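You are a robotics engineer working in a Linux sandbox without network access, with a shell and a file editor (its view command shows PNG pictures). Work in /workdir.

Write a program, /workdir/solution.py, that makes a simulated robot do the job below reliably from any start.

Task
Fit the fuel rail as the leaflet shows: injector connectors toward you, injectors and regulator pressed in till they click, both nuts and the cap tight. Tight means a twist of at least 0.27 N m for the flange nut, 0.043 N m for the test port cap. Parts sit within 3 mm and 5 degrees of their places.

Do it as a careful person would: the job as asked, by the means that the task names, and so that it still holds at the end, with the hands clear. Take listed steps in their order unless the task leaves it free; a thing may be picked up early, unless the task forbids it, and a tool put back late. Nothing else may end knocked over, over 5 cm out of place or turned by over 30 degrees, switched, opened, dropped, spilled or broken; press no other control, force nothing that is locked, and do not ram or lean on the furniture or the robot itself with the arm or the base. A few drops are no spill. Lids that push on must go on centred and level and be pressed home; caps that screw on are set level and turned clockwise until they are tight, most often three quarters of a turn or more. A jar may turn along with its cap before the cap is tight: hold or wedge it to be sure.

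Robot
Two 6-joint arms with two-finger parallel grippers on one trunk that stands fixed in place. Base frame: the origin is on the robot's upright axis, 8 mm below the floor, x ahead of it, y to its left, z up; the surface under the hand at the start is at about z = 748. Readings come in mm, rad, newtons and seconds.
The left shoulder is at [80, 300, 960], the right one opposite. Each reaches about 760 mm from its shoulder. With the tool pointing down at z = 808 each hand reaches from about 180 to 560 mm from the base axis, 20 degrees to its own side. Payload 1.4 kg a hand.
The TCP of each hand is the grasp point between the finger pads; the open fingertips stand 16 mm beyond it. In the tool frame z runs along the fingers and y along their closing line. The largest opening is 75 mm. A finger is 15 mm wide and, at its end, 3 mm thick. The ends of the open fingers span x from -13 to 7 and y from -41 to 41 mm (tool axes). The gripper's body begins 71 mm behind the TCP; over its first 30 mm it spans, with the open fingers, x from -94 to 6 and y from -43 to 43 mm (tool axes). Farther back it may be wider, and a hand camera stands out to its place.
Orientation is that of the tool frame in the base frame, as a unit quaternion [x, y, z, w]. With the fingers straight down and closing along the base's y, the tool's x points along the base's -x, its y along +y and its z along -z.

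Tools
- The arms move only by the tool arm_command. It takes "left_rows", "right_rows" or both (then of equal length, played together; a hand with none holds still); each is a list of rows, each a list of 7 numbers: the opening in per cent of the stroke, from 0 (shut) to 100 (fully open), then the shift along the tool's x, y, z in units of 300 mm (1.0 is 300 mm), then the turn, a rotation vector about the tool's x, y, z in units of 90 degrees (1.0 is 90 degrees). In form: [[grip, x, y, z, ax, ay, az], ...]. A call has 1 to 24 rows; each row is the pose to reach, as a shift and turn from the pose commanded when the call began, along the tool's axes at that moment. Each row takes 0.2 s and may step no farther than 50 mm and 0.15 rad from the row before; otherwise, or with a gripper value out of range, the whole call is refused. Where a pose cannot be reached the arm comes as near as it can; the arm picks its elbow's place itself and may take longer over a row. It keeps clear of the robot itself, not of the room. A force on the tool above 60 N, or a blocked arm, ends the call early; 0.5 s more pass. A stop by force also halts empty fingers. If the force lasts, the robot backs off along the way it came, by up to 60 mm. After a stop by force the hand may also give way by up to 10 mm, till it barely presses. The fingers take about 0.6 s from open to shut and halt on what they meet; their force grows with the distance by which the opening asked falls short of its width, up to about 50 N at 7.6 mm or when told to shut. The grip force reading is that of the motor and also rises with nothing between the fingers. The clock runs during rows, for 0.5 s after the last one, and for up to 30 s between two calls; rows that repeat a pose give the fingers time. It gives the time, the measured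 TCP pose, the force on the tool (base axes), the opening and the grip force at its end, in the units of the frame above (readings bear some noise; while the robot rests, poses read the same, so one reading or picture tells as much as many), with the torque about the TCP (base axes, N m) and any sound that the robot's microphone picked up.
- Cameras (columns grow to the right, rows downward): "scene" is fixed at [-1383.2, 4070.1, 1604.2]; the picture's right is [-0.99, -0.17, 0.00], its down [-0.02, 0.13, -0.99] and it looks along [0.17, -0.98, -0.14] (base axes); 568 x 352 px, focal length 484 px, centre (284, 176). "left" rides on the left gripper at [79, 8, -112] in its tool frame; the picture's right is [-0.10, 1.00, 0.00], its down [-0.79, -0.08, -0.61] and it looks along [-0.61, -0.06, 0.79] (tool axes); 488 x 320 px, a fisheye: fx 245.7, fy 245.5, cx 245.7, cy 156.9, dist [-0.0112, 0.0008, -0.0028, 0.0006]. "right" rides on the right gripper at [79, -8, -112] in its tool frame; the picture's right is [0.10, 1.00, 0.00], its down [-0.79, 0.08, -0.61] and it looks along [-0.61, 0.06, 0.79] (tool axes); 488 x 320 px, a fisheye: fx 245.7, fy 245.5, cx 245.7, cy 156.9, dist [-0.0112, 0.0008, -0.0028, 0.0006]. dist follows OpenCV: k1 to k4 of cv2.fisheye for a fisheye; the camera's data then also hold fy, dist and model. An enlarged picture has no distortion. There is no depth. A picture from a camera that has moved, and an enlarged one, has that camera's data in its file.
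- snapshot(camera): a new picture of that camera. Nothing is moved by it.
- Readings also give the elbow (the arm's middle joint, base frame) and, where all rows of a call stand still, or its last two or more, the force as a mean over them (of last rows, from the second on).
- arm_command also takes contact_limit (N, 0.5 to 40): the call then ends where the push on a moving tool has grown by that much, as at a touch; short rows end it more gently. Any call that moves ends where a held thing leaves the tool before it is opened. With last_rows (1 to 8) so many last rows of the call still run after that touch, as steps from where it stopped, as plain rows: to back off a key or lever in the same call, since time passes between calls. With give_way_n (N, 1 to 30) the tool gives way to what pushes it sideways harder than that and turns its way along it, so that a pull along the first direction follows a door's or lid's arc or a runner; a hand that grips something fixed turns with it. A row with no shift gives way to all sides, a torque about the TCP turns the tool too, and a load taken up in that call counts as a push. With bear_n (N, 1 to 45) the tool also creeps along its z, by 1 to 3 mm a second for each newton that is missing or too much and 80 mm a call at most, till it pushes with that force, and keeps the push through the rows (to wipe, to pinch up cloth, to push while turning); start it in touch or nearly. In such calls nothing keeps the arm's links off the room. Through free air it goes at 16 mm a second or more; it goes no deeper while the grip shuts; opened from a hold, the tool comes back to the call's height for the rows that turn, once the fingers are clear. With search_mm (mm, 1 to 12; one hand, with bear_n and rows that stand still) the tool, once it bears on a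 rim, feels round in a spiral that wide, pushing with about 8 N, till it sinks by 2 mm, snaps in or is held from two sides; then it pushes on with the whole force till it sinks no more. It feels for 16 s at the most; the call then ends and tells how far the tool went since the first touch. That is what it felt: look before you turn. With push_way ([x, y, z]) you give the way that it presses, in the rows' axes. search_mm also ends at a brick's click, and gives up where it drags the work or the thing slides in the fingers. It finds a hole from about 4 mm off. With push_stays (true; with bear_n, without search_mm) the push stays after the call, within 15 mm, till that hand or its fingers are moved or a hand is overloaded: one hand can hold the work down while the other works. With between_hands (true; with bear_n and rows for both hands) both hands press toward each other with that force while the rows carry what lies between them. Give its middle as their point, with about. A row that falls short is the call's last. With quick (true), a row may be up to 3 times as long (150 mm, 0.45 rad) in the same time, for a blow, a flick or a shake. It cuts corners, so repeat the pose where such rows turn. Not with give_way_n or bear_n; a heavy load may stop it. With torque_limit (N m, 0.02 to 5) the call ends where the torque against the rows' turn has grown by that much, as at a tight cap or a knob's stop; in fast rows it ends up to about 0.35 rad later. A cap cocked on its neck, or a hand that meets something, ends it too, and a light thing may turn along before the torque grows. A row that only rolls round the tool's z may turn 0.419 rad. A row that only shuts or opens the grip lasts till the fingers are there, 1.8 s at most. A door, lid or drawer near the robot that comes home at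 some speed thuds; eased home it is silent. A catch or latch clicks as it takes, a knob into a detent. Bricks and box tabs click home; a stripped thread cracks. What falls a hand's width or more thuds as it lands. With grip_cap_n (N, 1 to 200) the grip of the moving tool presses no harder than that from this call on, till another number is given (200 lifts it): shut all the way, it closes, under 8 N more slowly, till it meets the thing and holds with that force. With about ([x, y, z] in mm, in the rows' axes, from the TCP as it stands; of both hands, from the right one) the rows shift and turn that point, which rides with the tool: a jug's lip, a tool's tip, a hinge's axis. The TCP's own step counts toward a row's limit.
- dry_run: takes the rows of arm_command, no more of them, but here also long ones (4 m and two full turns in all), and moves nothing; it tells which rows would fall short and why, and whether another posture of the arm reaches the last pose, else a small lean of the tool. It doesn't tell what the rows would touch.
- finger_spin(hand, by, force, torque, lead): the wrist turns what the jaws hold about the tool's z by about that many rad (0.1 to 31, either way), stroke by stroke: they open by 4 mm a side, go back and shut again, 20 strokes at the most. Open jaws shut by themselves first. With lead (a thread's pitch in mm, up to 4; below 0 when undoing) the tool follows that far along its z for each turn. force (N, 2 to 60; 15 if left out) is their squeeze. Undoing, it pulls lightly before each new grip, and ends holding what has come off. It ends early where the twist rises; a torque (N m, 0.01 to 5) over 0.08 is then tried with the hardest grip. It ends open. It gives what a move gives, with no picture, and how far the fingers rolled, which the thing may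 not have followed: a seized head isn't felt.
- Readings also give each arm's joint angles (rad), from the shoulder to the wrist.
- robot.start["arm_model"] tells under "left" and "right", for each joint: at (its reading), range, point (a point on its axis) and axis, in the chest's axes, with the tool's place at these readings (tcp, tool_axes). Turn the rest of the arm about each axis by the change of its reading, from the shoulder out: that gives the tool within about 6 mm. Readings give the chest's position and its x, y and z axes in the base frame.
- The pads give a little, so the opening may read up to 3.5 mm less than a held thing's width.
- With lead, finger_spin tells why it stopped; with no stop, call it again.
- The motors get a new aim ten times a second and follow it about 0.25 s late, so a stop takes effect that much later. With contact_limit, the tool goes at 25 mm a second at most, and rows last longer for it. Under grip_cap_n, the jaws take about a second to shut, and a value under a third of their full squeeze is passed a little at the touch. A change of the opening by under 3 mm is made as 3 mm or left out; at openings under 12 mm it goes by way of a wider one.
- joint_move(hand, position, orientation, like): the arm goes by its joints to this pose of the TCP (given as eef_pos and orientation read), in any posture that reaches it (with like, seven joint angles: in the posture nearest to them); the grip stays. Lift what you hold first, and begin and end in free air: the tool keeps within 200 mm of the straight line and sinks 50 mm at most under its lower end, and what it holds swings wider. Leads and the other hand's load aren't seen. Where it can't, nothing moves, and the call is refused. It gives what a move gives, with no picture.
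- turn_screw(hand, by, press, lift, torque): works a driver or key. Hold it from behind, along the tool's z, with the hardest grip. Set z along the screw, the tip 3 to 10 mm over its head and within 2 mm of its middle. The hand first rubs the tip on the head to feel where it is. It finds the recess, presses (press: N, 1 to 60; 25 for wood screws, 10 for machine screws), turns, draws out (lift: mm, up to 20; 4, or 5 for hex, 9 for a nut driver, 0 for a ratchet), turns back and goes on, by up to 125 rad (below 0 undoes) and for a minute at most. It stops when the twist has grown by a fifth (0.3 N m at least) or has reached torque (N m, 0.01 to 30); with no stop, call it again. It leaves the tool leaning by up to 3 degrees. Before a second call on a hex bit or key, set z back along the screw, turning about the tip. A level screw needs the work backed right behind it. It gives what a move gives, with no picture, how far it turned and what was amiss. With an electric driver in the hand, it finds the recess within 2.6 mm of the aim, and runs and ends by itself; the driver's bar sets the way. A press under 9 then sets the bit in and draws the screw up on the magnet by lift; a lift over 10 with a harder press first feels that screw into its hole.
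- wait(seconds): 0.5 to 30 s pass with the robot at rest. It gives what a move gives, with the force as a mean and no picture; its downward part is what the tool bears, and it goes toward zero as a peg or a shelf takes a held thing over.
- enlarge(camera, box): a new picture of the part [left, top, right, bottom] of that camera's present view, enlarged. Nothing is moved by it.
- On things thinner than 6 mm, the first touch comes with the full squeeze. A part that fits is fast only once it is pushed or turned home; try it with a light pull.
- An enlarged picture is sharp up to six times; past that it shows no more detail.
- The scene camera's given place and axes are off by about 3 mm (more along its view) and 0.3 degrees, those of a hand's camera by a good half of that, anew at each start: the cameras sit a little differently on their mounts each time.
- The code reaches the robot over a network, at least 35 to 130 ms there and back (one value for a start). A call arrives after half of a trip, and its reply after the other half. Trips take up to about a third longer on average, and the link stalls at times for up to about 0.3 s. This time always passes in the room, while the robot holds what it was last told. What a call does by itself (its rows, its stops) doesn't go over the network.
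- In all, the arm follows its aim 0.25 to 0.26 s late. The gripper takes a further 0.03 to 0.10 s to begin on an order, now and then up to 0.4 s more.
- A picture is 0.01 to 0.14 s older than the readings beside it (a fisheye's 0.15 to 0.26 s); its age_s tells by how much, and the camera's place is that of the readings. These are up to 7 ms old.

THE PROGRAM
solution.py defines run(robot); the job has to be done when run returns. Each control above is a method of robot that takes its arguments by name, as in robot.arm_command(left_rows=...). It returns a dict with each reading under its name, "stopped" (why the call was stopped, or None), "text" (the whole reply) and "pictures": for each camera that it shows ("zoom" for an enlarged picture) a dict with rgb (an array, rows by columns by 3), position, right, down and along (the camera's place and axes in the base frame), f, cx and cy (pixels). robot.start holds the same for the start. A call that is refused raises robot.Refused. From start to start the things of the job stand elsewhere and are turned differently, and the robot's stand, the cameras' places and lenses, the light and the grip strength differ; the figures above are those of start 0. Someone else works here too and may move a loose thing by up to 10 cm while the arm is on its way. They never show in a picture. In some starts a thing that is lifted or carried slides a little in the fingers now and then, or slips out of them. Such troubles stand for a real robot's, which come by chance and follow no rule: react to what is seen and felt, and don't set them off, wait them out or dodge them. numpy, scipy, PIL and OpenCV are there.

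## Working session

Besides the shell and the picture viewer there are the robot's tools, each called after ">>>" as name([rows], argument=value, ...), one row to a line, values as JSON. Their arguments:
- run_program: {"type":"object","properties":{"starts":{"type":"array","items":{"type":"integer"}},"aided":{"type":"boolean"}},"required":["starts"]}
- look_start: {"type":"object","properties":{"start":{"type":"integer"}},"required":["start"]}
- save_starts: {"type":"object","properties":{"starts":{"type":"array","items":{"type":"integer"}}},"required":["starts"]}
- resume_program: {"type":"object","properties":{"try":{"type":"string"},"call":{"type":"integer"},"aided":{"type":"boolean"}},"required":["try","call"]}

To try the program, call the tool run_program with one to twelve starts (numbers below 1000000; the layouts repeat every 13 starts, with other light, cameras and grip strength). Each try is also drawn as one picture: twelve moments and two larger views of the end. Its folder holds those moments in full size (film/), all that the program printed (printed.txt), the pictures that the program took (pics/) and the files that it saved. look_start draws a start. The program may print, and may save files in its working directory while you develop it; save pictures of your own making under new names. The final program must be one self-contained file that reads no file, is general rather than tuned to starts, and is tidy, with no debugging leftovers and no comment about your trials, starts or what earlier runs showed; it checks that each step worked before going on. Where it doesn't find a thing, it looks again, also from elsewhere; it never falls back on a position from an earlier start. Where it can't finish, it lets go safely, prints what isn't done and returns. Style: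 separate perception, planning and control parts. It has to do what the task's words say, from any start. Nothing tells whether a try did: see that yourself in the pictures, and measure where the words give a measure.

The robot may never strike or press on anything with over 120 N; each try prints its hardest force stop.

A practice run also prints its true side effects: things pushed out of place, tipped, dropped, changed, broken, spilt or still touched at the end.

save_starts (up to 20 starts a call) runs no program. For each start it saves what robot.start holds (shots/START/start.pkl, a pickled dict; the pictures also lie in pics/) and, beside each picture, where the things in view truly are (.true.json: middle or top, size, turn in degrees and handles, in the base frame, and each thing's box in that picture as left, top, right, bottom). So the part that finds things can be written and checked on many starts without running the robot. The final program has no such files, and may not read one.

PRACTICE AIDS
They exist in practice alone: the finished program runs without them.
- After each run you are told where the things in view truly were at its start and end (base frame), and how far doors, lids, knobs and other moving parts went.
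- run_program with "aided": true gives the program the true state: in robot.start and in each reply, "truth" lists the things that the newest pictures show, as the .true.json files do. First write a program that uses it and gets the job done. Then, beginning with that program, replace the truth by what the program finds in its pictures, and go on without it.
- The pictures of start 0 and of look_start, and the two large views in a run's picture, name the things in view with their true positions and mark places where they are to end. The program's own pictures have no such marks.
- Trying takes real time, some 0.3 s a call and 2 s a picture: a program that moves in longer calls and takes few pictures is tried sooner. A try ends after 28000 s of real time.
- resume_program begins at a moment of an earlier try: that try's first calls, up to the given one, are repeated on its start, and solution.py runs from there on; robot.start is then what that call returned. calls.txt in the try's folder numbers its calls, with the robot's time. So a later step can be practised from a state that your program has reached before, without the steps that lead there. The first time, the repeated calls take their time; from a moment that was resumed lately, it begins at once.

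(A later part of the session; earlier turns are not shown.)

```bash
cd /workdir && cat src/h_grasping.py
```

```text
# Points of the pad, in the tool frame, that may be laid on a part's axis.
FRONT_CORNER, PAD_TIP, BACK_CORNER = (3.3, 0, 12.5), (1, 0, 12.5), (-2.8, 0, 12.3)
PAD_MIDDLE, PAD_DEEP = (0, 0, 10), (-2, 0, 5)
BACK_OFF, HOVER = 40.0, 14.0
SIDE_GAPS = (9.0, 6.0, 3.5)
ROUND = ('seal', 'spacer', 'nut', 'cap', 'regulator')
THREADED = ('nut', 'cap')


def pinches(kind):
    """Rows of place, axes (y along the closing line), width, pad points, greatest tilt and cost."""
    level, edge = np.eye(3), (FRONT_CORNER, PAD_TIP, BACK_CORNER)
    return {
        'seal': [(9.0 * Z, level, 23.8, None, 50, 0)],
        'nut': [(7.8 * Z, level, 14.0, None, 50, 0)],
        'cap': [(12 * Z, level, 14.4, None, 90, 0)],
        'spacer': [(18 * Z, level, 19.0, None, 90, 0)],
        'regulator': [(35.8 * Z, level, 34.2, None, 100, 0), (27.5 * Z, level, 39.6, (PAD_MIDDLE, PAD_DEEP), 150, 0.3),
                      (5.5 * Z, level, 12.8, edge, 180, 0.8)],
        'injector': [(z * Z, level, 22.4, (FRONT_CORNER, PAD_MIDDLE, BACK_CORNER), 165, cost)
                     for z, cost in ((25, 0.15), (31, 0.05), (40, 0), (51, 0.1))]
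        + [((-8.65, 0, 47.8), rot(2, np.pi / 2), 39.7, (PAD_MIDDLE, PAD_DEEP), 100, 0.1),
           (72 * Z, level, 15.6, (PAD_TIP,), 90, 2.5), (11 * Z, level, 12.8, edge, 180, 0.6),
           ((-21, 0, 47.8), rot(0, np.pi / 2), 13.8, edge, 180, 0.5), ((-21, 0, 47.8), level, 17.0, edge, 180, 0.3)],
        'rail': [((0, y, 24.5), rot(2, np.pi / 2), 21.5, (PAD_MIDDLE if 30 < abs(y) < 60 else PAD_DEEP,), 70, abs(y) / 70)
                 for y in (-62, -45, -28, -15, 0, 15, 28, 45, 62)]
        + [((0, y, 24.5), rot(1, lean * DEG) @ rot(2, np.pi / 2), 24.3, (PAD_MIDDLE,), 70, 0.95)
           for y in (-20, 0, 20) for lean in (-45, 45)],
    }[kind]


def tilted_grip(place, axes, pad, tilt, turns):
    """Tool poses that lay a pad point on a place, tilted about the closing line and turned about z."""
    pad = (1 + 3.3 * np.clip(np.sin(tilt), -1, 0.7), 0, 12.5) if pad is None else pad
    return pose(place, axes @ rot(2, turns) @ rot(1, np.pi - tilt)) @ pose(-np.array(pad))


class Grips:
    """The ways to hold a part: poses of the tool in its frame, [way, turn about a round part's axis]."""

    TURNS = np.arange(0, 360, 15) * DEG

    def __init__(self, tools, widths, costs):
        self.tools, self.widths, self.costs = np.array(tools), np.array(widths), np.array(costs)

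    @staticmethod
    @lru_cache(maxsize=None)
    def of(kind, scale):
        part, rows = make(kind, np.eye(4), scale), []
        for place, axes, width, pads, most, cost in pinches(kind):
            turns = Grips.TURNS if length(place[:2]) == 0 and kind != 'rail' else np.array([0, np.pi])
            fingers = hand_balls(width * scale + np.array([3, 12, 21])).reshape(-1, 4)
            for tilt in np.arange(-most, most + 1, 15 if most > 100 else 10 if most > 50 else 5) * DEG:
                for pad in pads or [None]:
                    tools = tilted_grip(scale * np.array(place), axes, pad, tilt, turns)
                    balls = placed(tools, fingers)
                    gaps = (part.distance(balls[..., :3].reshape(-1, 3)).reshape(len(tools), -1) - fingers[:, 3]).min(axis=1)
                    fault = cost + 0.15 * (pad in (FRONT_CORNER, BACK_CORNER))
                    ways = [tools][:int(gaps.min() > 1.3)] if kind in ROUND else tools[gaps > 1.3, None]
                    rows += [(way, width * scale, fault) for way in ways]
        return Grips(*zip(*rows))

    def with_held(self, tool, width, firm):
        """These ways and, as the last one, that in which the part is being held."""
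        way = pose(axes=rot(2, Grips.TURNS[:self.tools.shape[1]])) @ tool
        return Grips([*self.tools, way], [*self.widths, width], [*self.costs, 0 if firm else 1])


def padded_hand(opening):
    """The bulk of the hand, with more to spare the farther from the fingertips."""
    balls = hand_balls(opening)
    balls[..., 3] += 0.045 * (16 - balls[..., 2])
    return balls


def reach_cost(margin):
    return np.where(margin < JOINT_MARGIN, np.inf, 4 * np.maximum(0.2 - margin, 0))


def opened(tools, gap):
    """The poses for fingers that stand off by gap: drawn back so that the lower one keeps its height."""
    back = gap * np.minimum(np.abs(tools[..., 2, 1]) / np.maximum(-tools[..., 2, 2], 0.1), 1.2)
    return tools @ pose(-np.multiply.outer(back, Z))


def rate_stances(world, model, tools, widths, things, lift):
    """The cost of each tool pose, with its way in along the fingers and its way up, and its best opening."""
    def room_at(stops, rows, opening):
        room = np.full(len(rows), 6.0)
        for stop in stops:
            free = room > 0
            balls = arm_balls(model, model.solve(stop[rows[free]])[0], padded_hand(opening[free]))
            room[free] = np.minimum(room[free], world.clearance(balls, things, 6))
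        return room

    backed, lifted = tools @ pose(-BACK_OFF * Z), shifted(tools, lift * Z)
    base = reach_cost(model.solve(np.stack([tools, backed, lifted]))[1].min(axis=0))
    rows = np.flatnonzero(np.isfinite(base) & (place_of(backed)[:, 0] > 200))
    shut = room_at([tools, shifted(tools, lift / 2 * Z), lifted], rows, widths[rows])
    rows, shut = rows[shut > 0.3], shut[shut > 0.3]
    costs, openings = np.full(len(tools), np.inf), np.zeros(len(tools))
    for gap, squeeze in zip(SIDE_GAPS, (0, 0.15, 0.5)):
        stops = [opened(tools, gap), tools @ pose(-BACK_OFF / 2 * Z), backed]
        room = np.minimum(shut, room_at(stops, rows, widths[rows] + 2 * gap))
        cost = base[rows] + squeeze + np.where(room > 0.3, 0.3 * np.maximum(3 - room, 0), np.inf)
        better = cost < costs[rows]
        costs[rows[better]], openings[rows[better]] = cost[better], widths[rows[better]] + 2 * gap
        again = room < np.minimum(shut, 3)
        rows, shut = rows[again], shut[again]
    return costs, openings


def evolve(merit, low, high, rounds=6):
    """The best row of parameters between the bounds that a random search finds, with its merit."""
    random, span = np.random.default_rng(0), np.subtract(high, low)
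    rows = random.uniform(low, high, (12000, len(span)))
    for size in 0.06 * 0.7 ** np.arange(rounds):
        best = rows[np.argsort(-merit(rows))[:20]]
        rows = np.clip(np.vstack([best, random.normal(np.repeat(best, 25, axis=0), size * span)]), low, high)
    merits = merit(rows)
    return rows[merits.argmax()], merits.max()


class Snatch:
    """The best use of one pinch on a part in a narrow place; the fingers may come in askew and turn the part."""

    def __init__(self, world, model, part, pinch):
        self.world, self.model, self.part = world, model, part
        self.place, self.axes, width, _, most, self.cost = pinch
        self.width = width * part.scale
        row, self.merit = evolve(self._merits, (-3, -np.pi, -most * DEG, -2.8, 10, -0.6, 3),
                                 (3, np.pi, most * DEG, 3.3, 15, 0.6, 12))
        (self.take_grip,), (self.held_grip,) = self._grips(row[None])
        self.opening = self.width + 2 * row[-1]

    def _grips(self, rows):
        along, turn, tilt, pad_x, pad_z, skew, _ = rows.T
        turn = turn if length(self.place[:2]) == 0 else np.pi * (turn > 0)
        frames = pose(self.part.scale * (self.place + np.outer(along, Z)), self.axes @ rot(2, turn))
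        hands = pose(axes=rot(1, np.pi - tilt)) @ pose(-np.outer(pad_x, X) - np.outer(pad_z, Z))
        return frames @ pose(axes=rot(0, skew)) @ hands, frames @ hands

    def _own_gap(self, tools, openings):
        balls = placed(tools, hand_balls(openings)[..., :-len(BODY_BALLS), :])
        return (self.part.distance(balls[..., :3].reshape(-1, 3), 20).reshape(balls.shape[:2]) - balls[..., 3]).min(axis=1)

    def _merits(self, rows):
        takes, holds = (self.part.frame @ grips for grips in self._grips(rows))
        stops = np.stack([opened(takes, rows[:, -1]), takes @ pose(-BACK_OFF / 2 * Z), takes, shifted(takes, 24 * Z),
                          takes @ pose(-BACK_OFF * Z)])
        q, margins = self.model.solve(stops)
        merits = margins.min(axis=0) - 1000
        fair = np.flatnonzero((margins.min(axis=0) > 0.8 * JOINT_MARGIN) & (axis_of(takes)[:, 2] < 0))[:900]
        if len(fair):
            *_, pad_z, skew, gap = rows[fair].T
            openings = self.width + 2 * np.outer((1, 1, 0, 0), gap)
            balls = arm_balls(self.model, q[:4, fair], padded_hand(openings))
            room = self.world.clearance(balls, self.world.without(self.part), 3).min(axis=0)
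            astride = self._own_gap(stops[0, fair], openings[0])
            lack = np.minimum([room, astride - 2, self._own_gap(holds[fair], self.width + 3) - 1], 0).sum(axis=0)
            merits[fair] = (0.6 * room + 0.3 * np.minimum(astride, 4) - 4 * skew ** 2 - 0.2 * np.maximum(pad_z - 12.5, 0)
                            - self.cost + 8 * lack)
        return merits


def press_stance(world, model, start, spot, opening, things):
    """The cost, the tool pose and the point of the tool for pressing down on a spot with the fingertips."""
    tilts = np.arange(-30, 61, 10) * DEG
    tips = np.repeat([(1 + 5 * np.sign(tilt), 0, 16) for tilt in tilts], 24, axis=0)
    tools = np.concatenate([tilted_grip(spot, np.eye(3), tip, tilt, np.arange(24) * np.pi / 12)
                            for tilt, tip in zip(tilts, tips[::24])])
    q, margins = model.solve(np.stack([tools, shifted(tools, 10 * Z), tools @ pose(-BACK_OFF * Z)]))
    room = world.clearance(arm_balls(model, q, padded_hand(opening)), things, 8).min(axis=0)
    costs = (reach_cost(margins.min(axis=0)) + np.where(room > 1, 0.1 * (8 - room), np.inf)
             + 0.5 * model.kinematics.sag(q[0]) + travel_length(start, q[0]) / 2000)
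    return costs.min(), tools[costs.argmin()], tips[costs.argmin()]


class Crank:
    """A hand's swing about an upright thread: the tool's first pose from the part's foot, and the clockwise span."""

    ANGLES = np.arange(48) * 7.5 * DEG

    def __init__(self, world, model, part, seat, held=None):
        """Begins with the held grip, if one is given; else with the grip that allows the widest swing."""
        self.opening = pinches(part.kind)[0][2] * part.scale + 13
        grips = Grips.of(part.kind, round(part.scale, 3)).tools[:, :1] if held is None else held[None, None]
        tools = pose(axes=rot(2, -self.ANGLES)) @ grips
        stops = [shifted(tools, place_of(seat.frame)), shifted(tools, part.place),
                 shifted(tools, part.place) @ pose(-BACK_OFF / 2 * Z)]
        q, margins = model.solve(np.stack(stops))
        room = world.clearance(arm_balls(model, q, padded_hand(self.opening)), world.without(part), 4).min(axis=0)
        ease = np.minimum((margins.min(axis=0) - JOINT_MARGIN) / 0.15, room / 4)
        ease = np.minimum.accumulate([np.roll(ease, -steps, axis=1) for steps in range(17)], axis=0)
        spans = self.ANGLES[(ease[1:] > 0).sum(axis=0)]
        merits = spans + 0.3 * np.clip(ease[[0, 8]], 0, 1).mean(axis=0) - 0.5 * axis_of(tools)[..., 2]
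        best = np.unravel_index(merits.argmax() if held is None else 0, merits.shape)
        self.grip, self.span, self.merit = tools[best], spans[best], merits[best]

    def tools(self, foot, angles=0.0, lead=0.0):
        """The tool's poses at these angles, going down by lead for each turn."""
        return pose(foot - np.multiply.outer(angles * lead / (2 * np.pi), Z), rot(2, -angles)) @ self.grip


def lying_injector(side):
    """The pose of an injector that lies on one side with its middle over the origin."""
    return pose((-40, 0, 11.2), rot(1, np.pi / 2) @ rot(2, side * 95.5 * DEG))


def flat_spots(world, part, radius):
    """Free, level places between and on the things."""
    others, spots = world.without(part), level_grid((260, -600), (620, 600), 12, 0)
    spots = world.ground(spots[world.over_table(spots)])
    rims = world.ground((spots[:, None] + ring_points(radius, [0], 8)).reshape(-1, 3)).reshape(len(spots), 8, 3)
    spots = spots[(np.abs(rims[..., 2] - spots[:, 2:]).max(axis=1) < 1.5) & (world.manifold.distance(spots) > 3)]
    room = np.min([thing.distance(spots + 30 * Z, 100) for thing in others if 'block' not in thing.kind], axis=0)
    for block in world.of_kind('seal block', 'parts block'):
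        bumps = [thing.place for thing in load_of(block)]
        holes = block.point(INJECTOR_HOLES if block.kind == 'seal block' else [REGULATOR_HOLE])
        room = np.minimum(room, length(spots[:, None] - np.vstack([bumps, holes] if radius < 30 else bumps)).min(axis=1) + 8)
    spots, room = spots[room > radius + 18], room[room > radius + 18]
    return spots[summits(spots, np.minimum(room, radius + 50) / 150 + 3 - length(spots[:, :2] - (360, 0)) / 300, 85, 12)]


class Berth:
    """A pose at which a part may be set down, at a fee; it goes by depth into or onto its host."""

    def __init__(self, frame, fee=0.0, host=None, depth=0.0):
        self.frame, self.fee, self.host, self.depth = frame, fee, host, depth

    @property
    def mouth(self):
        return place_of(self.frame) + self.depth * Z

    def holds(self, part):
        """Whether the part is in this berth, however far it is turned or pushed home."""
        offset = part.place - place_of(self.frame)
        return self.depth > 0 and length(offset[:2]) < 5 and -5 < offset[2] < self.depth and axis_of(part.frame)[2] > 0.94


def stations(world, part, seat):
    """Berths at which a part may be put down to be taken up anew."""
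    scale, yaws = world.scale, pose(axes=rot(2, np.arange(12) * np.pi / 6))

    def lying(rests, fee):
        return [Berth(pose(spot) @ yaw @ pose(scale * place_of(rest), axes_of(rest)), fee)
                for spot in flat_spots(world, part, 34) for rest in rests for yaw in yaws]

    def empty(place):
        return all(length((thing.place - place)[:2]) > 25 for thing in world.of_kind(part.kind) if thing is not part)

    if part.kind == 'injector':
        holes = [(block, block.point(hole - NOZZLE * Z), 0.9) for block in world.of_kind('seal block')
                 for hole in INJECTOR_HOLES]
        holes += [(world.manifold, place, 0.4 if length(place - place_of(seat.frame)) > 5 else -0.4)
                  for place in world.manifold.point(SEATS['injector'])]
        return lying([lying_injector(side) for side in (-1, 1)], 0.1) + [
            Berth(pose(place) @ yaw, fee, host, seat.depth) for host, place, fee in holes if empty(place) for yaw in yaws]
    if part.kind == 'regulator':
        return lying([pose((-27.5, 0, 19.8), rot(1, np.pi / 2))], 1.0) + [
            Berth(pose(block.point(REGULATOR_HOLE - SPIGOT * Z)), 0.3, block, seat.depth)
            for block in world.of_kind('parts block')]
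    if part.kind == 'rail':
        rails = [part.at(shifted(part.frame, shift) @ pose(axes=rot(2, turn * DEG)))
                 for shift in level_grid((-90, -40), (60, 40), 30, 0) for turn in (0, 170, 180, 190)]
        return [Berth(rail.frame, 0.5) for rail in rails if world.over_table(rail.point(np.outer(BOSS_Y, Y))).all()
                and min(thing.distance(rail.balls()[:, :3]).min() for thing in world.without(part)) > 18][::3]
    return [Berth(pose(spot) @ yaw, 0.1) for spot in flat_spots(world, part, 15) for yaw in yaws[:1 + (part.kind == 'nut')]]


class Hop:
    """One arm takes a part up in one grip and sets it down at a berth."""

    def __init__(self, side, width, firm, take, put, berth):
        self.side, self.width, self.firm, self.berth = side, width, firm, berth
        (self.take_grip, self.take_opening), (self.put_grip, self.put_opening) = take, put
        self.held_grip = self.take_grip


class Relay:
    """Finds the cheapest chain of hops that brings a part to one of some berths, the goals.

    Costs are first guessed from reach alone, and worked out only for the places of the best chain.
    """

    def __init__(self, world, models, part, goals, held=None):
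        """held: the side, the tool's pose in the part's frame, the width and firmness, if the part is in a hand."""
        self.world, self.models, self.part, self.goals = world, models, part, goals
        self.grips = Grips.of(part.kind, round(part.scale, 3))
        if held:
            self.grips = self.grips.with_held(*held[1:])
        self.berths, self.rated = [], {}
        self.costs = {side: np.zeros((0, len(self.grips.costs))) for side in models}
        self._add([Berth(part.frame, depth=10), *goals])
        for side in models if held else ():
            self.costs[side][0], self.rated[side, 0] = np.inf, np.zeros((2, len(self.grips.costs)), int)
            self.costs[side][0, -1] = 0 if side == held[0] else np.inf

    def _guess(self, side, frame):
        tools = frame @ self.grips.tools
        costs = np.full(tools.shape[:2], np.inf)
        fair = (axis_of(tools)[..., 2] < 0.1) & (length(place_of(tools) - self.models[side].kinematics.base) < 790)
        fair[fair] = (placed(tools[fair], BODY_BALLS) @ [0, 0, 1, -1]).min(axis=-1) > self.world.table + 5
        tilt = angle_between(axis_of(tools[fair]), -Z)
        costs[fair] = (reach_cost(self.models[side].solve(tools[fair])[1]) + 0.3 * tilt ** 2
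                       + 0.6 * np.abs(axis_of(tools[fair], 1)[:, 2]))
        return costs

    def _add(self, berths):
        self.berths += berths
        for side, costs in self.costs.items():
            self.costs[side] = np.vstack([costs] + [self._guess(side, berth.frame).min(axis=1) for berth in berths])

    def _rate(self, side, place):
        frame, model = self.berths[place].frame, self.models[side]
        costs = self._guess(side, frame)
        openings = np.zeros(costs.shape)
        ways, turns = np.nonzero(np.isfinite(costs))
        tools = frame @ self.grips.tools[ways, turns]
        exact, openings[ways, turns] = rate_stances(self.world, model, tools, self.grips.widths[ways],
                                                    self.world.without(self.part), self.berths[place].depth + HOVER)
        q, margins = model.solve(tools)
        pressed = place == 1 and self.part.kind in ('injector', 'regulator')
        costs[ways, turns] += exact - reach_cost(margins) + 0.2 * pressed * model.kinematics.sag(q)
        if self.part.kind == 'nut' and place == 0:
            costs[:, np.arange(len(Grips.TURNS)) % 4 > 0] = np.inf
        if self.part.kind in THREADED and place == 1:
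            stroke = np.cumprod([np.roll(costs, turns, axis=1) < 1.5 for turns in range(1, 9)], axis=0)
            costs += np.tensordot([0.6, 0.4, 0.3, 0.2, 0.05, 0.05, 0.05, 0.05], 1 - stroke, 1)
        best = costs.argmin(axis=1)
        self.costs[side][place] = costs.min(axis=1)
        self.rated[side, place] = best, openings[np.arange(len(best)), best]

    def _chain(self):
        """The cheapest chain by the present costs, as rows of side, way, place and next place."""
        fees = np.array([berth.fee for berth in self.berths])
        to_go = np.full(len(fees), np.inf)
        to_go[1:1 + len(self.goals)] = 0
        steps = {}
        for _ in range(5):
            for side, costs in self.costs.items():
                onward = costs + (to_go + fees)[:, None]
                onward[0] = np.inf
                goals = onward.argmin(axis=0)
                total = 1 + costs + onward.min(axis=0) + self.grips.costs
                ways, least = total.argmin(axis=1), total.min(axis=1)
                for place in np.flatnonzero(least < to_go):
                    to_go[place], steps[place] = least[place], (side, ways[place], place, goals[ways[place]])
        chain = [steps[0]] if 0 in steps else []
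        while chain and chain[-1][3] in steps:
            chain.append(steps[chain[-1][3]])
        return to_go[0], chain

    def _search(self):
        while True:
            cost, chain = self._chain()
            unrated = [(side, place) for side, _, *places in chain for place in places if (side, place) not in self.rated]
            if not unrated:
                return cost, chain
            self._rate(*min(unrated, key=lambda pair: pair[1]))

    def _stance(self, side, way, place):
        turns, openings = self.rated[side, place]
        return self.grips.tools[way, turns[way]], openings[way]

    def taking_cost(self):
        for side in self.models:
            self._rate(side, 0)
        return min((costs[0] + self.grips.costs).min() for costs in self.costs.values())

    def plan(self, good_enough=2.2):
        """The cost and the hops; none if there is no chain."""
        cost, chain = self._search()
        if cost > good_enough and len(self.goals) == 1:
            self._add(stations(self.world, self.part, self.berths[1]))
            cost, chain = self._search()
        return cost, [Hop(side, self.grips.widths[way], self.grips.costs[way] < 1, self._stance(side, way, place),
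                          self._stance(side, way, goal), self.berths[goal])
                      for side, way, place, goal in chain]


def plan_hops(world, models, part, goals, held=None):
    """The cost and the hops of the best chain; it begins with a snatch where no common grip will do."""
    cost, hops = Relay(world, models, part, goals, held).plan()
    if held or part.kind == 'rail' or hops and hops[0].firm:
        return cost, hops
    snatches = [(side, Snatch(world, model, part, pinch)) for side, model in models.items() for pinch in pinches(part.kind)
                if length(part.middle - model.kinematics.base) < 800]
    for side, snatch in sorted(snatches, key=lambda option: -option[1].merit)[:4]:
        dbg('  snatch', side, '%.1f w%.0f' % (snatch.merit, snatch.width / part.scale), length(difference(snatch.take_grip, snatch.held_grip)[3:]) // DEG)  #dev
        if snatch.merit > (0 if hops else -2.5):
            held = side, snatch.held_grip, snatch.width, snatch.cost < 1
            snatched = Relay(world, models, part, goals, held).plan()
            for first in snatched[1][:1]:
                first.take_grip, first.take_opening = snatch.take_grip, snatch.opening
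                return snatched
    return cost, hops
```

```bash
cd /workdir && cat src/i_control.py src/j_survey.py
```

```text
# =============================================================================
# Control
# =============================================================================

WEIGHTS = {'seal': 0, 'injector': 0.7, 'spacer': 0, 'rail': 3.5, 'nut': 0, 'cap': 0, 'regulator': 0.9}


class Setback(Exception):
    """A step didn't work; the job looks again and tries once more."""


class LostGrip(Setback):
    """What the fingers held has left them."""


class NoGrip(Setback):
    """No hand can take a part as it lies."""


def eased(total):
    """Progress from 0 to 1 after each row, for a way of total full-speed rows."""
    count = 1
    while True:
        rows = np.arange(count)
        speeds = np.minimum(np.minimum(0.45 * (rows + 1), 0.1 * 2.0 ** np.minimum(rows[::-1], 5)), 1)
        if speeds.sum() >= total:
            return np.cumsum(speeds) / speeds.sum()
        count += 1


class Arm:
    """Moves one arm to true poses in spite of its soft joints and their friction.

    Each joint trails its command by a dead band, on the side given by its last motion;
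    the command leads by as much.  The upright joint also has play that its reading doesn't show.
    Rows count from the robot's last command, which isn't told: a Kalman filter keeps track of it,
    and of how far the joints droop in the present posture.
    """

    DEAD_BAND = np.array([0.06, 0.29, 0.14, 0.48, 0.45, 0.48]) * DEG
    PLAY = np.array([0.16, 0, 0, 0, 0, 0]) * DEG
    REVERSALS = np.array([[0.1], [0.35]]) * DEG    # travel after which a joint is led, and surely trails
    DROOP = np.array([0.03, 0.07, 0.07, 0.15, 0.3, 0.2]) * DEG
    READING_NOISE = np.r_[[0.0005] * 6, [0.15] * 3, [0.0008] * 3]

    def __init__(self, robot, side):
        self.robot, self.side, self.kinematics = robot, side, Kinematics(side)
        self.lens, self.column = robot.start['pictures'][side], None
        self._read(robot.start)
        camera = pose(self.lens['position'], rotation(rotation_vector(
            np.column_stack([self.lens[axis] for axis in ('right', 'down', 'along')]))))
        self.model = ArmModel(self.kinematics, self.q, inverse(self.kinematics.forward(self.q)) @ camera)
        self.asked, self.load = FULL_OPENING, None
        self._lose_command()

    def _lose_command(self):
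        self.command, self.doubt = self.kinematics.forward(self.reading), block_diag(spread(4, 1), np.diag(self.DROOP ** 2))
        self.pushing, self.droop = np.zeros(6), np.zeros(6)
        self.relax()

    def relax(self):
        """Lets the next rows begin from where the arm is, with no push."""
        self.intended, self.called, self.ways = self.q, self.q, np.zeros((2, 6))

    def _read(self, reply):
        side, sign = self.side, self.kinematics.sign
        angles = reply[side + '_joint angles']
        q = np.array([-sign * angles[0], angles[1], angles[3] - np.pi / 2, angles[4],
                      sign * (angles[5] - np.pi / 2), -sign * angles[6]])
        read = pose(reply[side + '_eef_pos'], Rotation.from_quat(reply[side + '_orientation']).as_matrix())
        system = np.vstack([np.eye(6), self.kinematics.jacobian(q)]) / self.READING_NOISE[:, None]
        misses = np.r_[np.zeros(6), difference(read, self.kinematics.forward(q))] / self.READING_NOISE
        self.reading = q + np.linalg.lstsq(system, misses, rcond=None)[0]
        self.q = np.clip(self.reading if self.column is None else self.column,
                         self.reading - self.PLAY, self.reading + self.PLAY)
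        self.column = self.q[0]
        self.width, self.text = reply[side + '_width'], reply['text']
        self.force = np.array(reply.get(side + '_mean force', reply[side + '_force']))
        self.torque = np.array(reply[side + '_wrist_torque'])

    @property
    def tool(self):
        return self.model.tool(self.q)

    @property
    def intended_tool(self):
        return self.model.tool(self.intended)

    @property
    def camera(self):
        return self.model.camera(self.q)

    @property
    def hand(self):
        return Thing('hand', hand_shape(round(self.width)), self.tool)

    @property
    def held(self):
        """The part in the hand, where it is now."""
        return self.load.part.at(self.tool @ self.load.frame)

    def shortfall(self, point=ORIGIN):
        """From where a point of the tool is to where it was meant to be."""
        return carry(self.intended_tool, point) - carry(self.tool, point)

    def preload(self, q, wrench, point):
        """By how much the joints must be led for a point of the tool to push (N) and twist (N mm) so."""
        jacobian = lever(axes_of(self.model.tool(q)) @ point) @ self.kinematics.jacobian(q + self.model.offsets)
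        return wrench @ jacobian / self.kinematics.STIFFNESS

    def _lead(self, q, preload):
        """The pose to command so that the joints go on to q."""
        ways = np.clip(self.ways + (q - self.intended) / self.REVERSALS, -1, 1)
        if ways[0, 0] * self.ways[0, 0] < 0:
            self.column = self.intended[0] + self.q[0] - self.called[0]
        self.ways, self.intended, self.pushing = ways, q, preload
        return self.kinematics.forward(q + ways[0] * (self.DEAD_BAND + self.PLAY) + preload + self.droop)

    def _send(self, commands, openings, options):
        steps = inverse(self.command) @ commands
        rows = np.column_stack([100 * openings / FULL_OPENING, place_of(steps) / 300,
                                rotation_vector(axes_of(steps)) / (np.pi / 2)])
        try:
            reply = self.robot.arm_command(**{self.side + '_rows': rows.round(7).tolist()}, **options)
        except self.robot.Refused as refusal:
            self.relax()
            raise Setback(f'the {self.side} arm refused: {refusal}') from refusal
        self._read(reply)
        carried = block_diag(lever(place_of(commands[-1]) - place_of(self.command)), np.eye(6))
        self.command, self.asked = commands[-1], openings[-1]
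        self.doubt = carried @ self.doubt @ carried.T + block_diag(spread(0.1, 0.03), np.diag(self.DROOP ** 2) / 16)
        if reply['stopped'] or 'out of reach' in self.text:
            self._lose_command()
            why = reply['stopped'] or 'out of reach'
            raise (LostGrip if 'left the tool' in why else Setback)(f'the {self.side} arm was stopped: {why}')

    def _track_command(self):
        """Corrects the believed command by where the free arm has come to rest."""
        to_joints = np.linalg.inv(self.kinematics.jacobian(self.reading))
        noise = (to_joints @ spread(0.46, 0.134) @ to_joints.T
                 + np.diag((0.06 * DEG) ** 2 + (self.DEAD_BAND * (1 - np.abs(self.ways[1]))) ** 2))
        effect = np.hstack([to_joints, -np.eye(6)])
        gain = self.doubt @ effect.T @ np.linalg.inv(effect @ self.doubt @ effect.T + noise)
        step = gain @ (self.reading - self.intended - self.ways[0] * self.PLAY)
        self.command, self.droop = nudged(self.command, step[:6]), self.droop + step[6:]
        self.doubt = self.doubt - gain @ effect @ self.doubt

    def guess_droop(self, q):
        """Begins anew with the droop, from the weight of the load in that posture."""
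        weight = self.load and WEIGHTS[self.load.part.kind] * self.load.part.scale ** 3
        self.droop = self.preload(q, np.r_[weight * Z, ORIGIN], self.load.middle) if weight else np.zeros(6)
        self.doubt = block_diag(self.doubt[:6, :6], np.diag(self.DROOP ** 2) + np.outer(self.droop, self.droop) / 6)

    def play(self, path, openings=None, preloads=0.0, free=True, **options):
        """Runs through rows of joint readings, with the fingers' openings and the joints' preloads.

        free tells that the hand ends without touching anything.
        """
        openings = np.broadcast_to(self.asked if openings is None else openings, len(path))
        preloads, heard = np.broadcast_to(preloads, np.shape(path)), ''
        ramp = np.linspace(self.pushing, preloads[0], int(travel_length(self.pushing, preloads[0]) / 4) + 2)[1:-1]
        path, preloads = np.vstack([self.intended] * len(ramp) + [path]), np.vstack([ramp, preloads])
        openings = np.r_[[self.asked] * len(ramp), openings]
        for rows in np.array_split(np.arange(len(path)), -(-len(path) // 24)):
            self.called = self.intended
            self._send(np.array([self._lead(path[row], preloads[row]) for row in rows]), openings[rows], options)
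            heard += self.text
        self.text = heard
        if free:
            self._track_command()

    def _paced(self, path, pace):
        """Rows along a finely sampled path, of at most pace mm or its equal in turning."""
        steps = difference(*(self.kinematics.forward(part) for part in (path[1:], path[:-1])))
        cost = np.maximum(length(steps[:, :3]), 340 * length(steps[:, 3:])) / pace
        progress = np.r_[0, np.cumsum(cost + 1e-9)]
        marks = eased(progress[-1]) * progress[-1]
        return np.column_stack([np.interp(marks, progress, joint) for joint in path.T])

    def travel(self, route, opening=None, pace=33.0):
        """Goes by the joints through free air; the fingers take the opening halfway."""
        self.relax()
        self.guess_droop(route[-1])
        legs = [self._paced(np.linspace(a, b, 30), pace) for a, b in zip([self.intended, *route], route)]
        rows = np.vstack(legs + [route[-1]])
        arriving = travel_length(rows, route[-1]) < 1.5 * travel_length(rows, self.intended) + 1e-6
        self.play(rows, np.where(arriving, self.asked if opening is None else opening, self.asked))

    def rows(self, tools, pace):
        path, margin = self.model.solve(tools)
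        if margin[1:].min() < min(0.012, margin[0]):
            raise Setback(f'the {self.side} arm cannot reach there')
        return self._paced(path, pace)

    def line(self, goal, pace=8.0, point=ORIGIN):
        """Rows that take a point of the tool on a straight line to where it is at the goal pose."""
        start = self.intended_tool @ pose(point)
        steps = np.linspace(0, 1, 16)[:, None] * difference(goal @ pose(point), start)
        return self.rows(nudged(start, steps) @ pose(-point), pace)

    def glide(self, goal, opening=None, pace=8.0, point=ORIGIN, free=True):
        self.relax()
        rows = self.line(goal, pace, point)
        self.play(np.vstack([rows, rows[-1]]), opening, free=free)

    def push(self, forces, point):
        """Pushes by a point of the tool with one force after the other, from where the tool is meant to be."""
        wrenches = np.pad([*forces, forces[-1]], ((0, 0), (0, 3)))
        self.play([self.intended] * len(wrenches), None, self.preload(self.intended, wrenches, point), free=False)

    def grip(self, opening, **options):
        self._send(np.array([self.command] * 3), np.full(3, float(opening)), options)

    def shut(self, squeeze, width):
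        """Shuts the fingers with a squeeze in N; gently shut, they need a second call to come within the width."""
        self.grip(0, grip_cap_n=squeeze)
        if self.width > width:
            self.grip(0)

    def blank_picture(self, data):
        return Picture(data, self.camera, self.hand)

    def look(self, points=None, margin=6.0):
        """A picture of all that the camera sees, or one enlarged on the points with a margin in mm."""
        if points is None:
            return self.blank_picture(self.robot.snapshot(camera=self.side)['pictures'][self.side])
        view = self.blank_picture(self.lens)
        pixels = np.clip(view.project(points), 0, view.size)
        low, high = pixels.min(axis=0), pixels.max(axis=0)
        half = (high - low) / 2 + margin * view.focal / length(points - view.eye).min()
        half = np.minimum(np.maximum(half.max(), 38), view.size / 2)
        middle = np.clip((low + high) / 2, half, view.size - half)
        box = [int(round(value)) for value in (*(middle - half), *(middle + half))]
        return self.blank_picture(self.robot.enlarge(camera=self.side, box=box)['pictures']['zoom'])
# =============================================================================
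# The job
# =============================================================================

LANDMARKS = np.array([(0, y, BOSS_TOP + 1) for y in BOSS_Y] + [(STUD_X, y, STUD_TOP + 1) for y in STUD_Y]
                     + [(x, y, 58.5) for x in (-32, 100) for y in (-170, 0, 170)]
                     + [(-64, y, 7) for y in (-200, 0, 200)])
STOCK = {'seal block': 1, 'parts block': 1, 'driver': 1, 'leaflet': 1, 'rail': 1, 'injector': 4, 'regulator': 1}


class Station:
    """The two arms and what they know of the table: moves them about and makes them look."""

    def __init__(self, robot):
        self.arms = {side: Arm(robot, side) for side in ('left', 'right')}
        self.world = World()
        self.calibration = Calibration({side: arm.model for side, arm in self.arms.items()})
        self.album = []

    @staticmethod
    def parking(arm):
        return np.array([0.45 * arm.kinematics.sign, 0.0, 0.0, 1.35, 0, 0])

    def other(self, arm):
        return next(other for other in self.arms.values() if other is not arm)

    def holder(self):
        return next((arm for arm in self.arms.values() if arm.load), None)

    def bystanders(self, arm, *left_out):
        """All but the left out things and the arm's own load; also the other arm, if it is at work."""
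        other = self.other(arm)
        things = self.world.without(*left_out, *(each.load.part for each in (arm, other) if each.load))
        if other.load:
            things += [other.hand, arm_as_thing(other.model, other.q, BODY_BALLS, 25)]
            things += [other.held] * all(other.load.part is not thing for thing in left_out)
        return things

    def router(self, arm, opening=FULL_OPENING):
        balls = hand_balls(opening)
        if arm.load:
            balls = np.vstack([hand_balls(arm.width), arm.load.part.at(arm.load.frame).balls()])
        return Router(self.world, arm.model, self.bystanders(arm), balls)

    def move(self, arm, q, opening=FULL_OPENING):
        route = self.router(arm, arm.asked).route(arm.intended, q, self.router(arm, opening))
        if route is None:
            note('noway', router=self.router(arm, arm.asked), start=arm.intended, goal=q, arriving=self.router(arm, opening))  #dev
            raise Setback(f'the {arm.side} arm finds no way')
        arm.travel(route, None if arm.load else opening)
        arm.model.local = ORIGIN

    def park(self, arm):
        if travel_length(arm.q, self.parking(arm)) > 20:
            self.move(arm, self.parking(arm))

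    def go(self, arm, q, opening=FULL_OPENING):
        """Takes an arm through free air, and an empty hand to the opening; an idle arm first makes way."""
        if not self.other(arm).load:
            self.park(self.other(arm))
        self.move(arm, q, opening)

    def gauge_camera(self, arm):
        views = []
        for opening in (14, 40, FULL_OPENING):
            arm.grip(opening)
            tips = carry(arm.tool, [(x, y * (opening / 2 + 14), z) for x, z in ((6, -35), (-25, 0), (6, 16))
                                    for y in (-1, 1)])
            views.append((arm.look(tips), arm.width))
        match = fit_mount(arm.model, arm.q, views)
        note('mount', views=views, match=match, mount=arm.model.mount, side=arm.side, q=arm.q)  #dev
        return match

    def sight_manifold(self, arm):
        """Takes and returns a wide picture; if the manifold is in it, that goes into the arms' calibration."""
        pictures, known = [arm.look()], self.calibration.count(arm.side)
        self.album.append((arm, arm.q, pictures[0]))
        if known:
            marks = self.world.manifold.point(LANDMARKS)
            if np.mean(pictures[0].sees(marks) & (length(marks - pictures[0].eye) < 600)) < 0.3:
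                return pictures[0]
            pictures.append(arm.look(marks, 15))
        self.calibration.sight(arm.side, arm.q, pictures)
        found = self.calibration.count(arm.side) > known  #dev
        self.world.manifold = self.calibration.manifold
        dbg('sight', arm.side, found, arm.model.errors[:6] / DEG, arm.model.errors[6:12])  #dev
        note('sight', side=arm.side, q=arm.q, pictures=pictures, found=found, sighting=self.calibration.sightings[-1:])  #dev
        return pictures[0]

    def calibrate(self, arm):
        sign = arm.kinematics.sign
        for q in ([-0.6, 0.35, -0.37, 1.4, 0, -0.3], [-0.8, 0.45, -0.5, 1.4, 0, -0.35], [-0.3, 0.25, -0.2, 1.35, 0, -0.2]):
            arm.travel([np.array(q) * [sign, 1, 1, 1, sign, sign]])
            if self.gauge_camera(arm):
                self.sight_manifold(arm)
            if self.calibration.count(arm.side):
                break
        else:
            raise Setback('the manifold is not to be seen')
        self.world.things = [make('unknown', self.world.manifold.frame, 1.0)]
        cameras = [arm.model.camera(arm.q)]
        for _ in range(12):
            if self.calibration.count(arm.side) >= 8:
                break
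            q, _ = plan_view(self.router(arm), arm.q, self.world.manifold.point(LANDMARKS), (270, 340, 420), cameras)
            self.go(arm, q)
            cameras.append(arm.model.camera(arm.q))
            self.sight_manifold(arm)
        self.park(arm)

    def pictures(self):
        for arm, q, picture in self.album:
            picture.repose(arm.model.camera(q))
        return [picture for _, _, picture in self.album]

    def view(self, points, distances, earlier=(), steepness=0.0, arms=None):
        """Takes the best placed arm to where its camera sees the points, and returns that arm."""
        options = []
        for arm in arms or self.arms.values():
            found = plan_view(self.router(arm), arm.intended, points, distances, earlier, steepness)
            if found:
                options.append((found[1] + 0.4 * (travel_length(arm.q, self.parking(arm)) > 20), arm, found[0]))
        if not options:
            raise Setback('there is no view of that place')
        _, arm, q = max(options, key=lambda option: option[0])
        self.go(arm, q)
        return arm

    def table_points(self, step, centre=ORIGIN, radius=np.inf):
        """A grid on what the arms can reach of the table."""
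        points = level_grid((215, -700), (820, 700), step, self.world.table)
        reach = np.min([length(points - arm.kinematics.base) for arm in self.arms.values()], axis=0)
        near = (reach < 800) & (length((points - centre)[:, :2]) < radius)
        return self.world.ground(points[near & (self.world.manifold.local(points)[:, 0] < 240)])

    def cover(self, points, pictures, times, look=Arm.look):
        """Adds pictures until each point shows in so many of them, as far as that can be done."""
        things = self.world.solids()
        points = points[np.all([thing.distance(points) > 6 for thing in things], axis=0)]

        def shown(picture):
            return picture.sees(points, things) & (length(points - picture.eye) < 470)

        counts = sum(map(shown, pictures), np.zeros(len(points), int))
        while (counts < times).any():
            left = points[counts < times]
            seed = left[np.argmax((length(left[:, None] - left) < 130).sum(axis=1))]
            patch = (length(points - seed) < 130) & (counts < times)
            earlier = [picture.camera for picture in pictures if picture.sees(seed[None], things)[0]]
            try:
                arm = self.view(points[patch][::patch.sum() // 20 + 1], (260, 330, 400), earlier, 0.5)
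                pictures.append(look(arm))
                gained = shown(pictures[-1])
            except Setback:
                gained = np.zeros(len(points), bool)
            dbg('patch', seed, patch.sum(), len(left), gained[patch].sum())  #dev
            counts += gained + times * patch * (gained[patch].sum() < max(4, 0.2 * patch.sum()))

    def inspect(self, kind, spot):
        """Looks closely from several sides; the part of that kind at the spot, or None."""
        world, pictures, merit = self.world, [], 0.0
        size = SHAPES[kind].size.max() * world.scale
        points = spot + ring_points(0.15 * size, (0, 0.1 * size), 6)
        while len(pictures) < 2 or 0.3 < merit < 0.62 and len(pictures) < 4:
            try:
                arm = self.view(points, (220, 280, 340), [picture.camera for picture in pictures], 1.2)
            except Setback:
                break
            pictures.append(arm.look(points, 0.55 * size + 8))
            fit, merit = pose_part(kind, spot, pictures, world.scale, world.solids())
            seated = length((world.manifold.point(SEATS[kind]) - fit.thing.place)[:, :2]).min() < 6
            merit *= world.clearance(fit.thing.balls(), [world.manifold][int(seated):] + world.of_kind(kind)) > -9
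            dbg('inspect', kind, spot, arm.side, merit, fit.match, fit.count)  #dev
            note('inspect', kind=kind, spot=spot, pictures=pictures, thing=fit.thing, merit=merit, others=world.solids())  #dev
        return world.rested(fit.thing) if merit > 0.46 else None

    def spots(self, kind, pictures, centre, radius):
        """Where a part of that kind may be, the likeliest first."""
        world = self.world
        if kind == 'injector':
            spots = green_spots(pictures, world.table, world.solids(), 4)
            return spots[length((spots - centre)[:, :2]) < radius]
        size = SHAPES[kind].size * world.scale
        places = self.table_points(size[0] / 9, centre, radius)
        colour = 'brass' if kind in ('regulator', 'nut') else 'dark'
        guesses = []
        for spot in round_spots(pictures, places + 0.45 * size.min() * Z, size[0] / 2, colour, world.solids(), 9):
            views = best_views(pictures, spot[None], world.solids(), 4)
            guesses += [pose_round(kind, spot, views, world.scale, world.solids())] if views else []
        order = np.argsort([0.02 * rank - merit for rank, (_, merit) in enumerate(guesses)])
        return [guesses[index][0].thing.middle for index in order[:3]]

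    def hunt(self, kind, pictures, tried, centre=ORIGIN, radius=np.inf):
        """Finds one more part of that kind in the pictures and adds it to the world."""
        for spot in self.spots(kind, pictures, centre, radius):
            if all(length(spot - other) > 15 for other in tried):
                tried.append(spot)
                thing = self.inspect(kind, spot)
                if thing:
                    self.world.things.append(thing)
                    return thing
        return None

    def seek(self, kind, near=None):
        """Looks for a lost part round about a place, then all over the table; returns a list with it, or an empty one."""
        world, pictures, tried = self.world, [], []
        areas = [(near, 140, 2), (near, 140, 4), (ORIGIN, np.inf, 2), (ORIGIN, np.inf, 4)]
        for centre, radius, times in areas[2 * (near is None):]:
            self.cover(self.table_points(25, centre, radius) + 16 * Z, pictures, times)
            if kind == 'rail':
                part = find_standing(kind, pictures, world.manifold, world.solids())
                world.things += filter(None, [part])
            else:
                part = self.hunt(kind, pictures, tried, centre, radius)
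            if part:
                return [part]
        return []

    def survey(self):
        """Finds all that is on the table, with more pictures for as long as something is missing."""
        self.cover(self.table_points(25) + 16 * Z, self.pictures(), 1, self.sight_manifold)
        world, pictures = self.world, self.pictures()
        for times in (0, 2, 3, 5):
            self.cover(self.table_points(25) + 16 * Z, pictures, times)
            for kind in ('seal block', 'parts block', 'rail', 'driver', 'leaflet'):
                if not world.of_kind(kind):
                    others = [world.manifold] + world.of_kind('seal block', 'parts block')
                    thing = find_standing(kind, pictures, world.manifold, others)
                    world.things += [thing, *load_of(thing)] if thing else []
            if world.of_kind('driver') and world.of_kind('leaflet'):
                world.of_kind('unknown')[0].frame = world.manifold.frame @ pose((150, 0, -90))
            tried = []
            while len(world.of_kind('injector')) < 4 and self.hunt('injector', pictures, tried):
                pass
            for block in world.of_kind('parts block'):
                upright = make('regulator', pose(block.point(REGULATOR_HOLE - SPIGOT * Z)), world.scale)
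                views = best_views(pictures, upright.middle[None], world.solids(), 5)
                if not world.of_kind('regulator') and views and settle([upright], views, world.solids())[1] > 0.4:
                    world.things += filter(None, [self.inspect('regulator', upright.middle)])
            if not world.of_kind('regulator'):
                self.hunt('regulator', pictures, [])
            missing = [kind for kind, count in STOCK.items() if len(world.of_kind(kind)) < count]
            dbg('missing', missing, len(pictures))  #dev
            if not missing:
                break
        self.album = []
        world.things = world.solids()[1:]
        world.stake_out()
```

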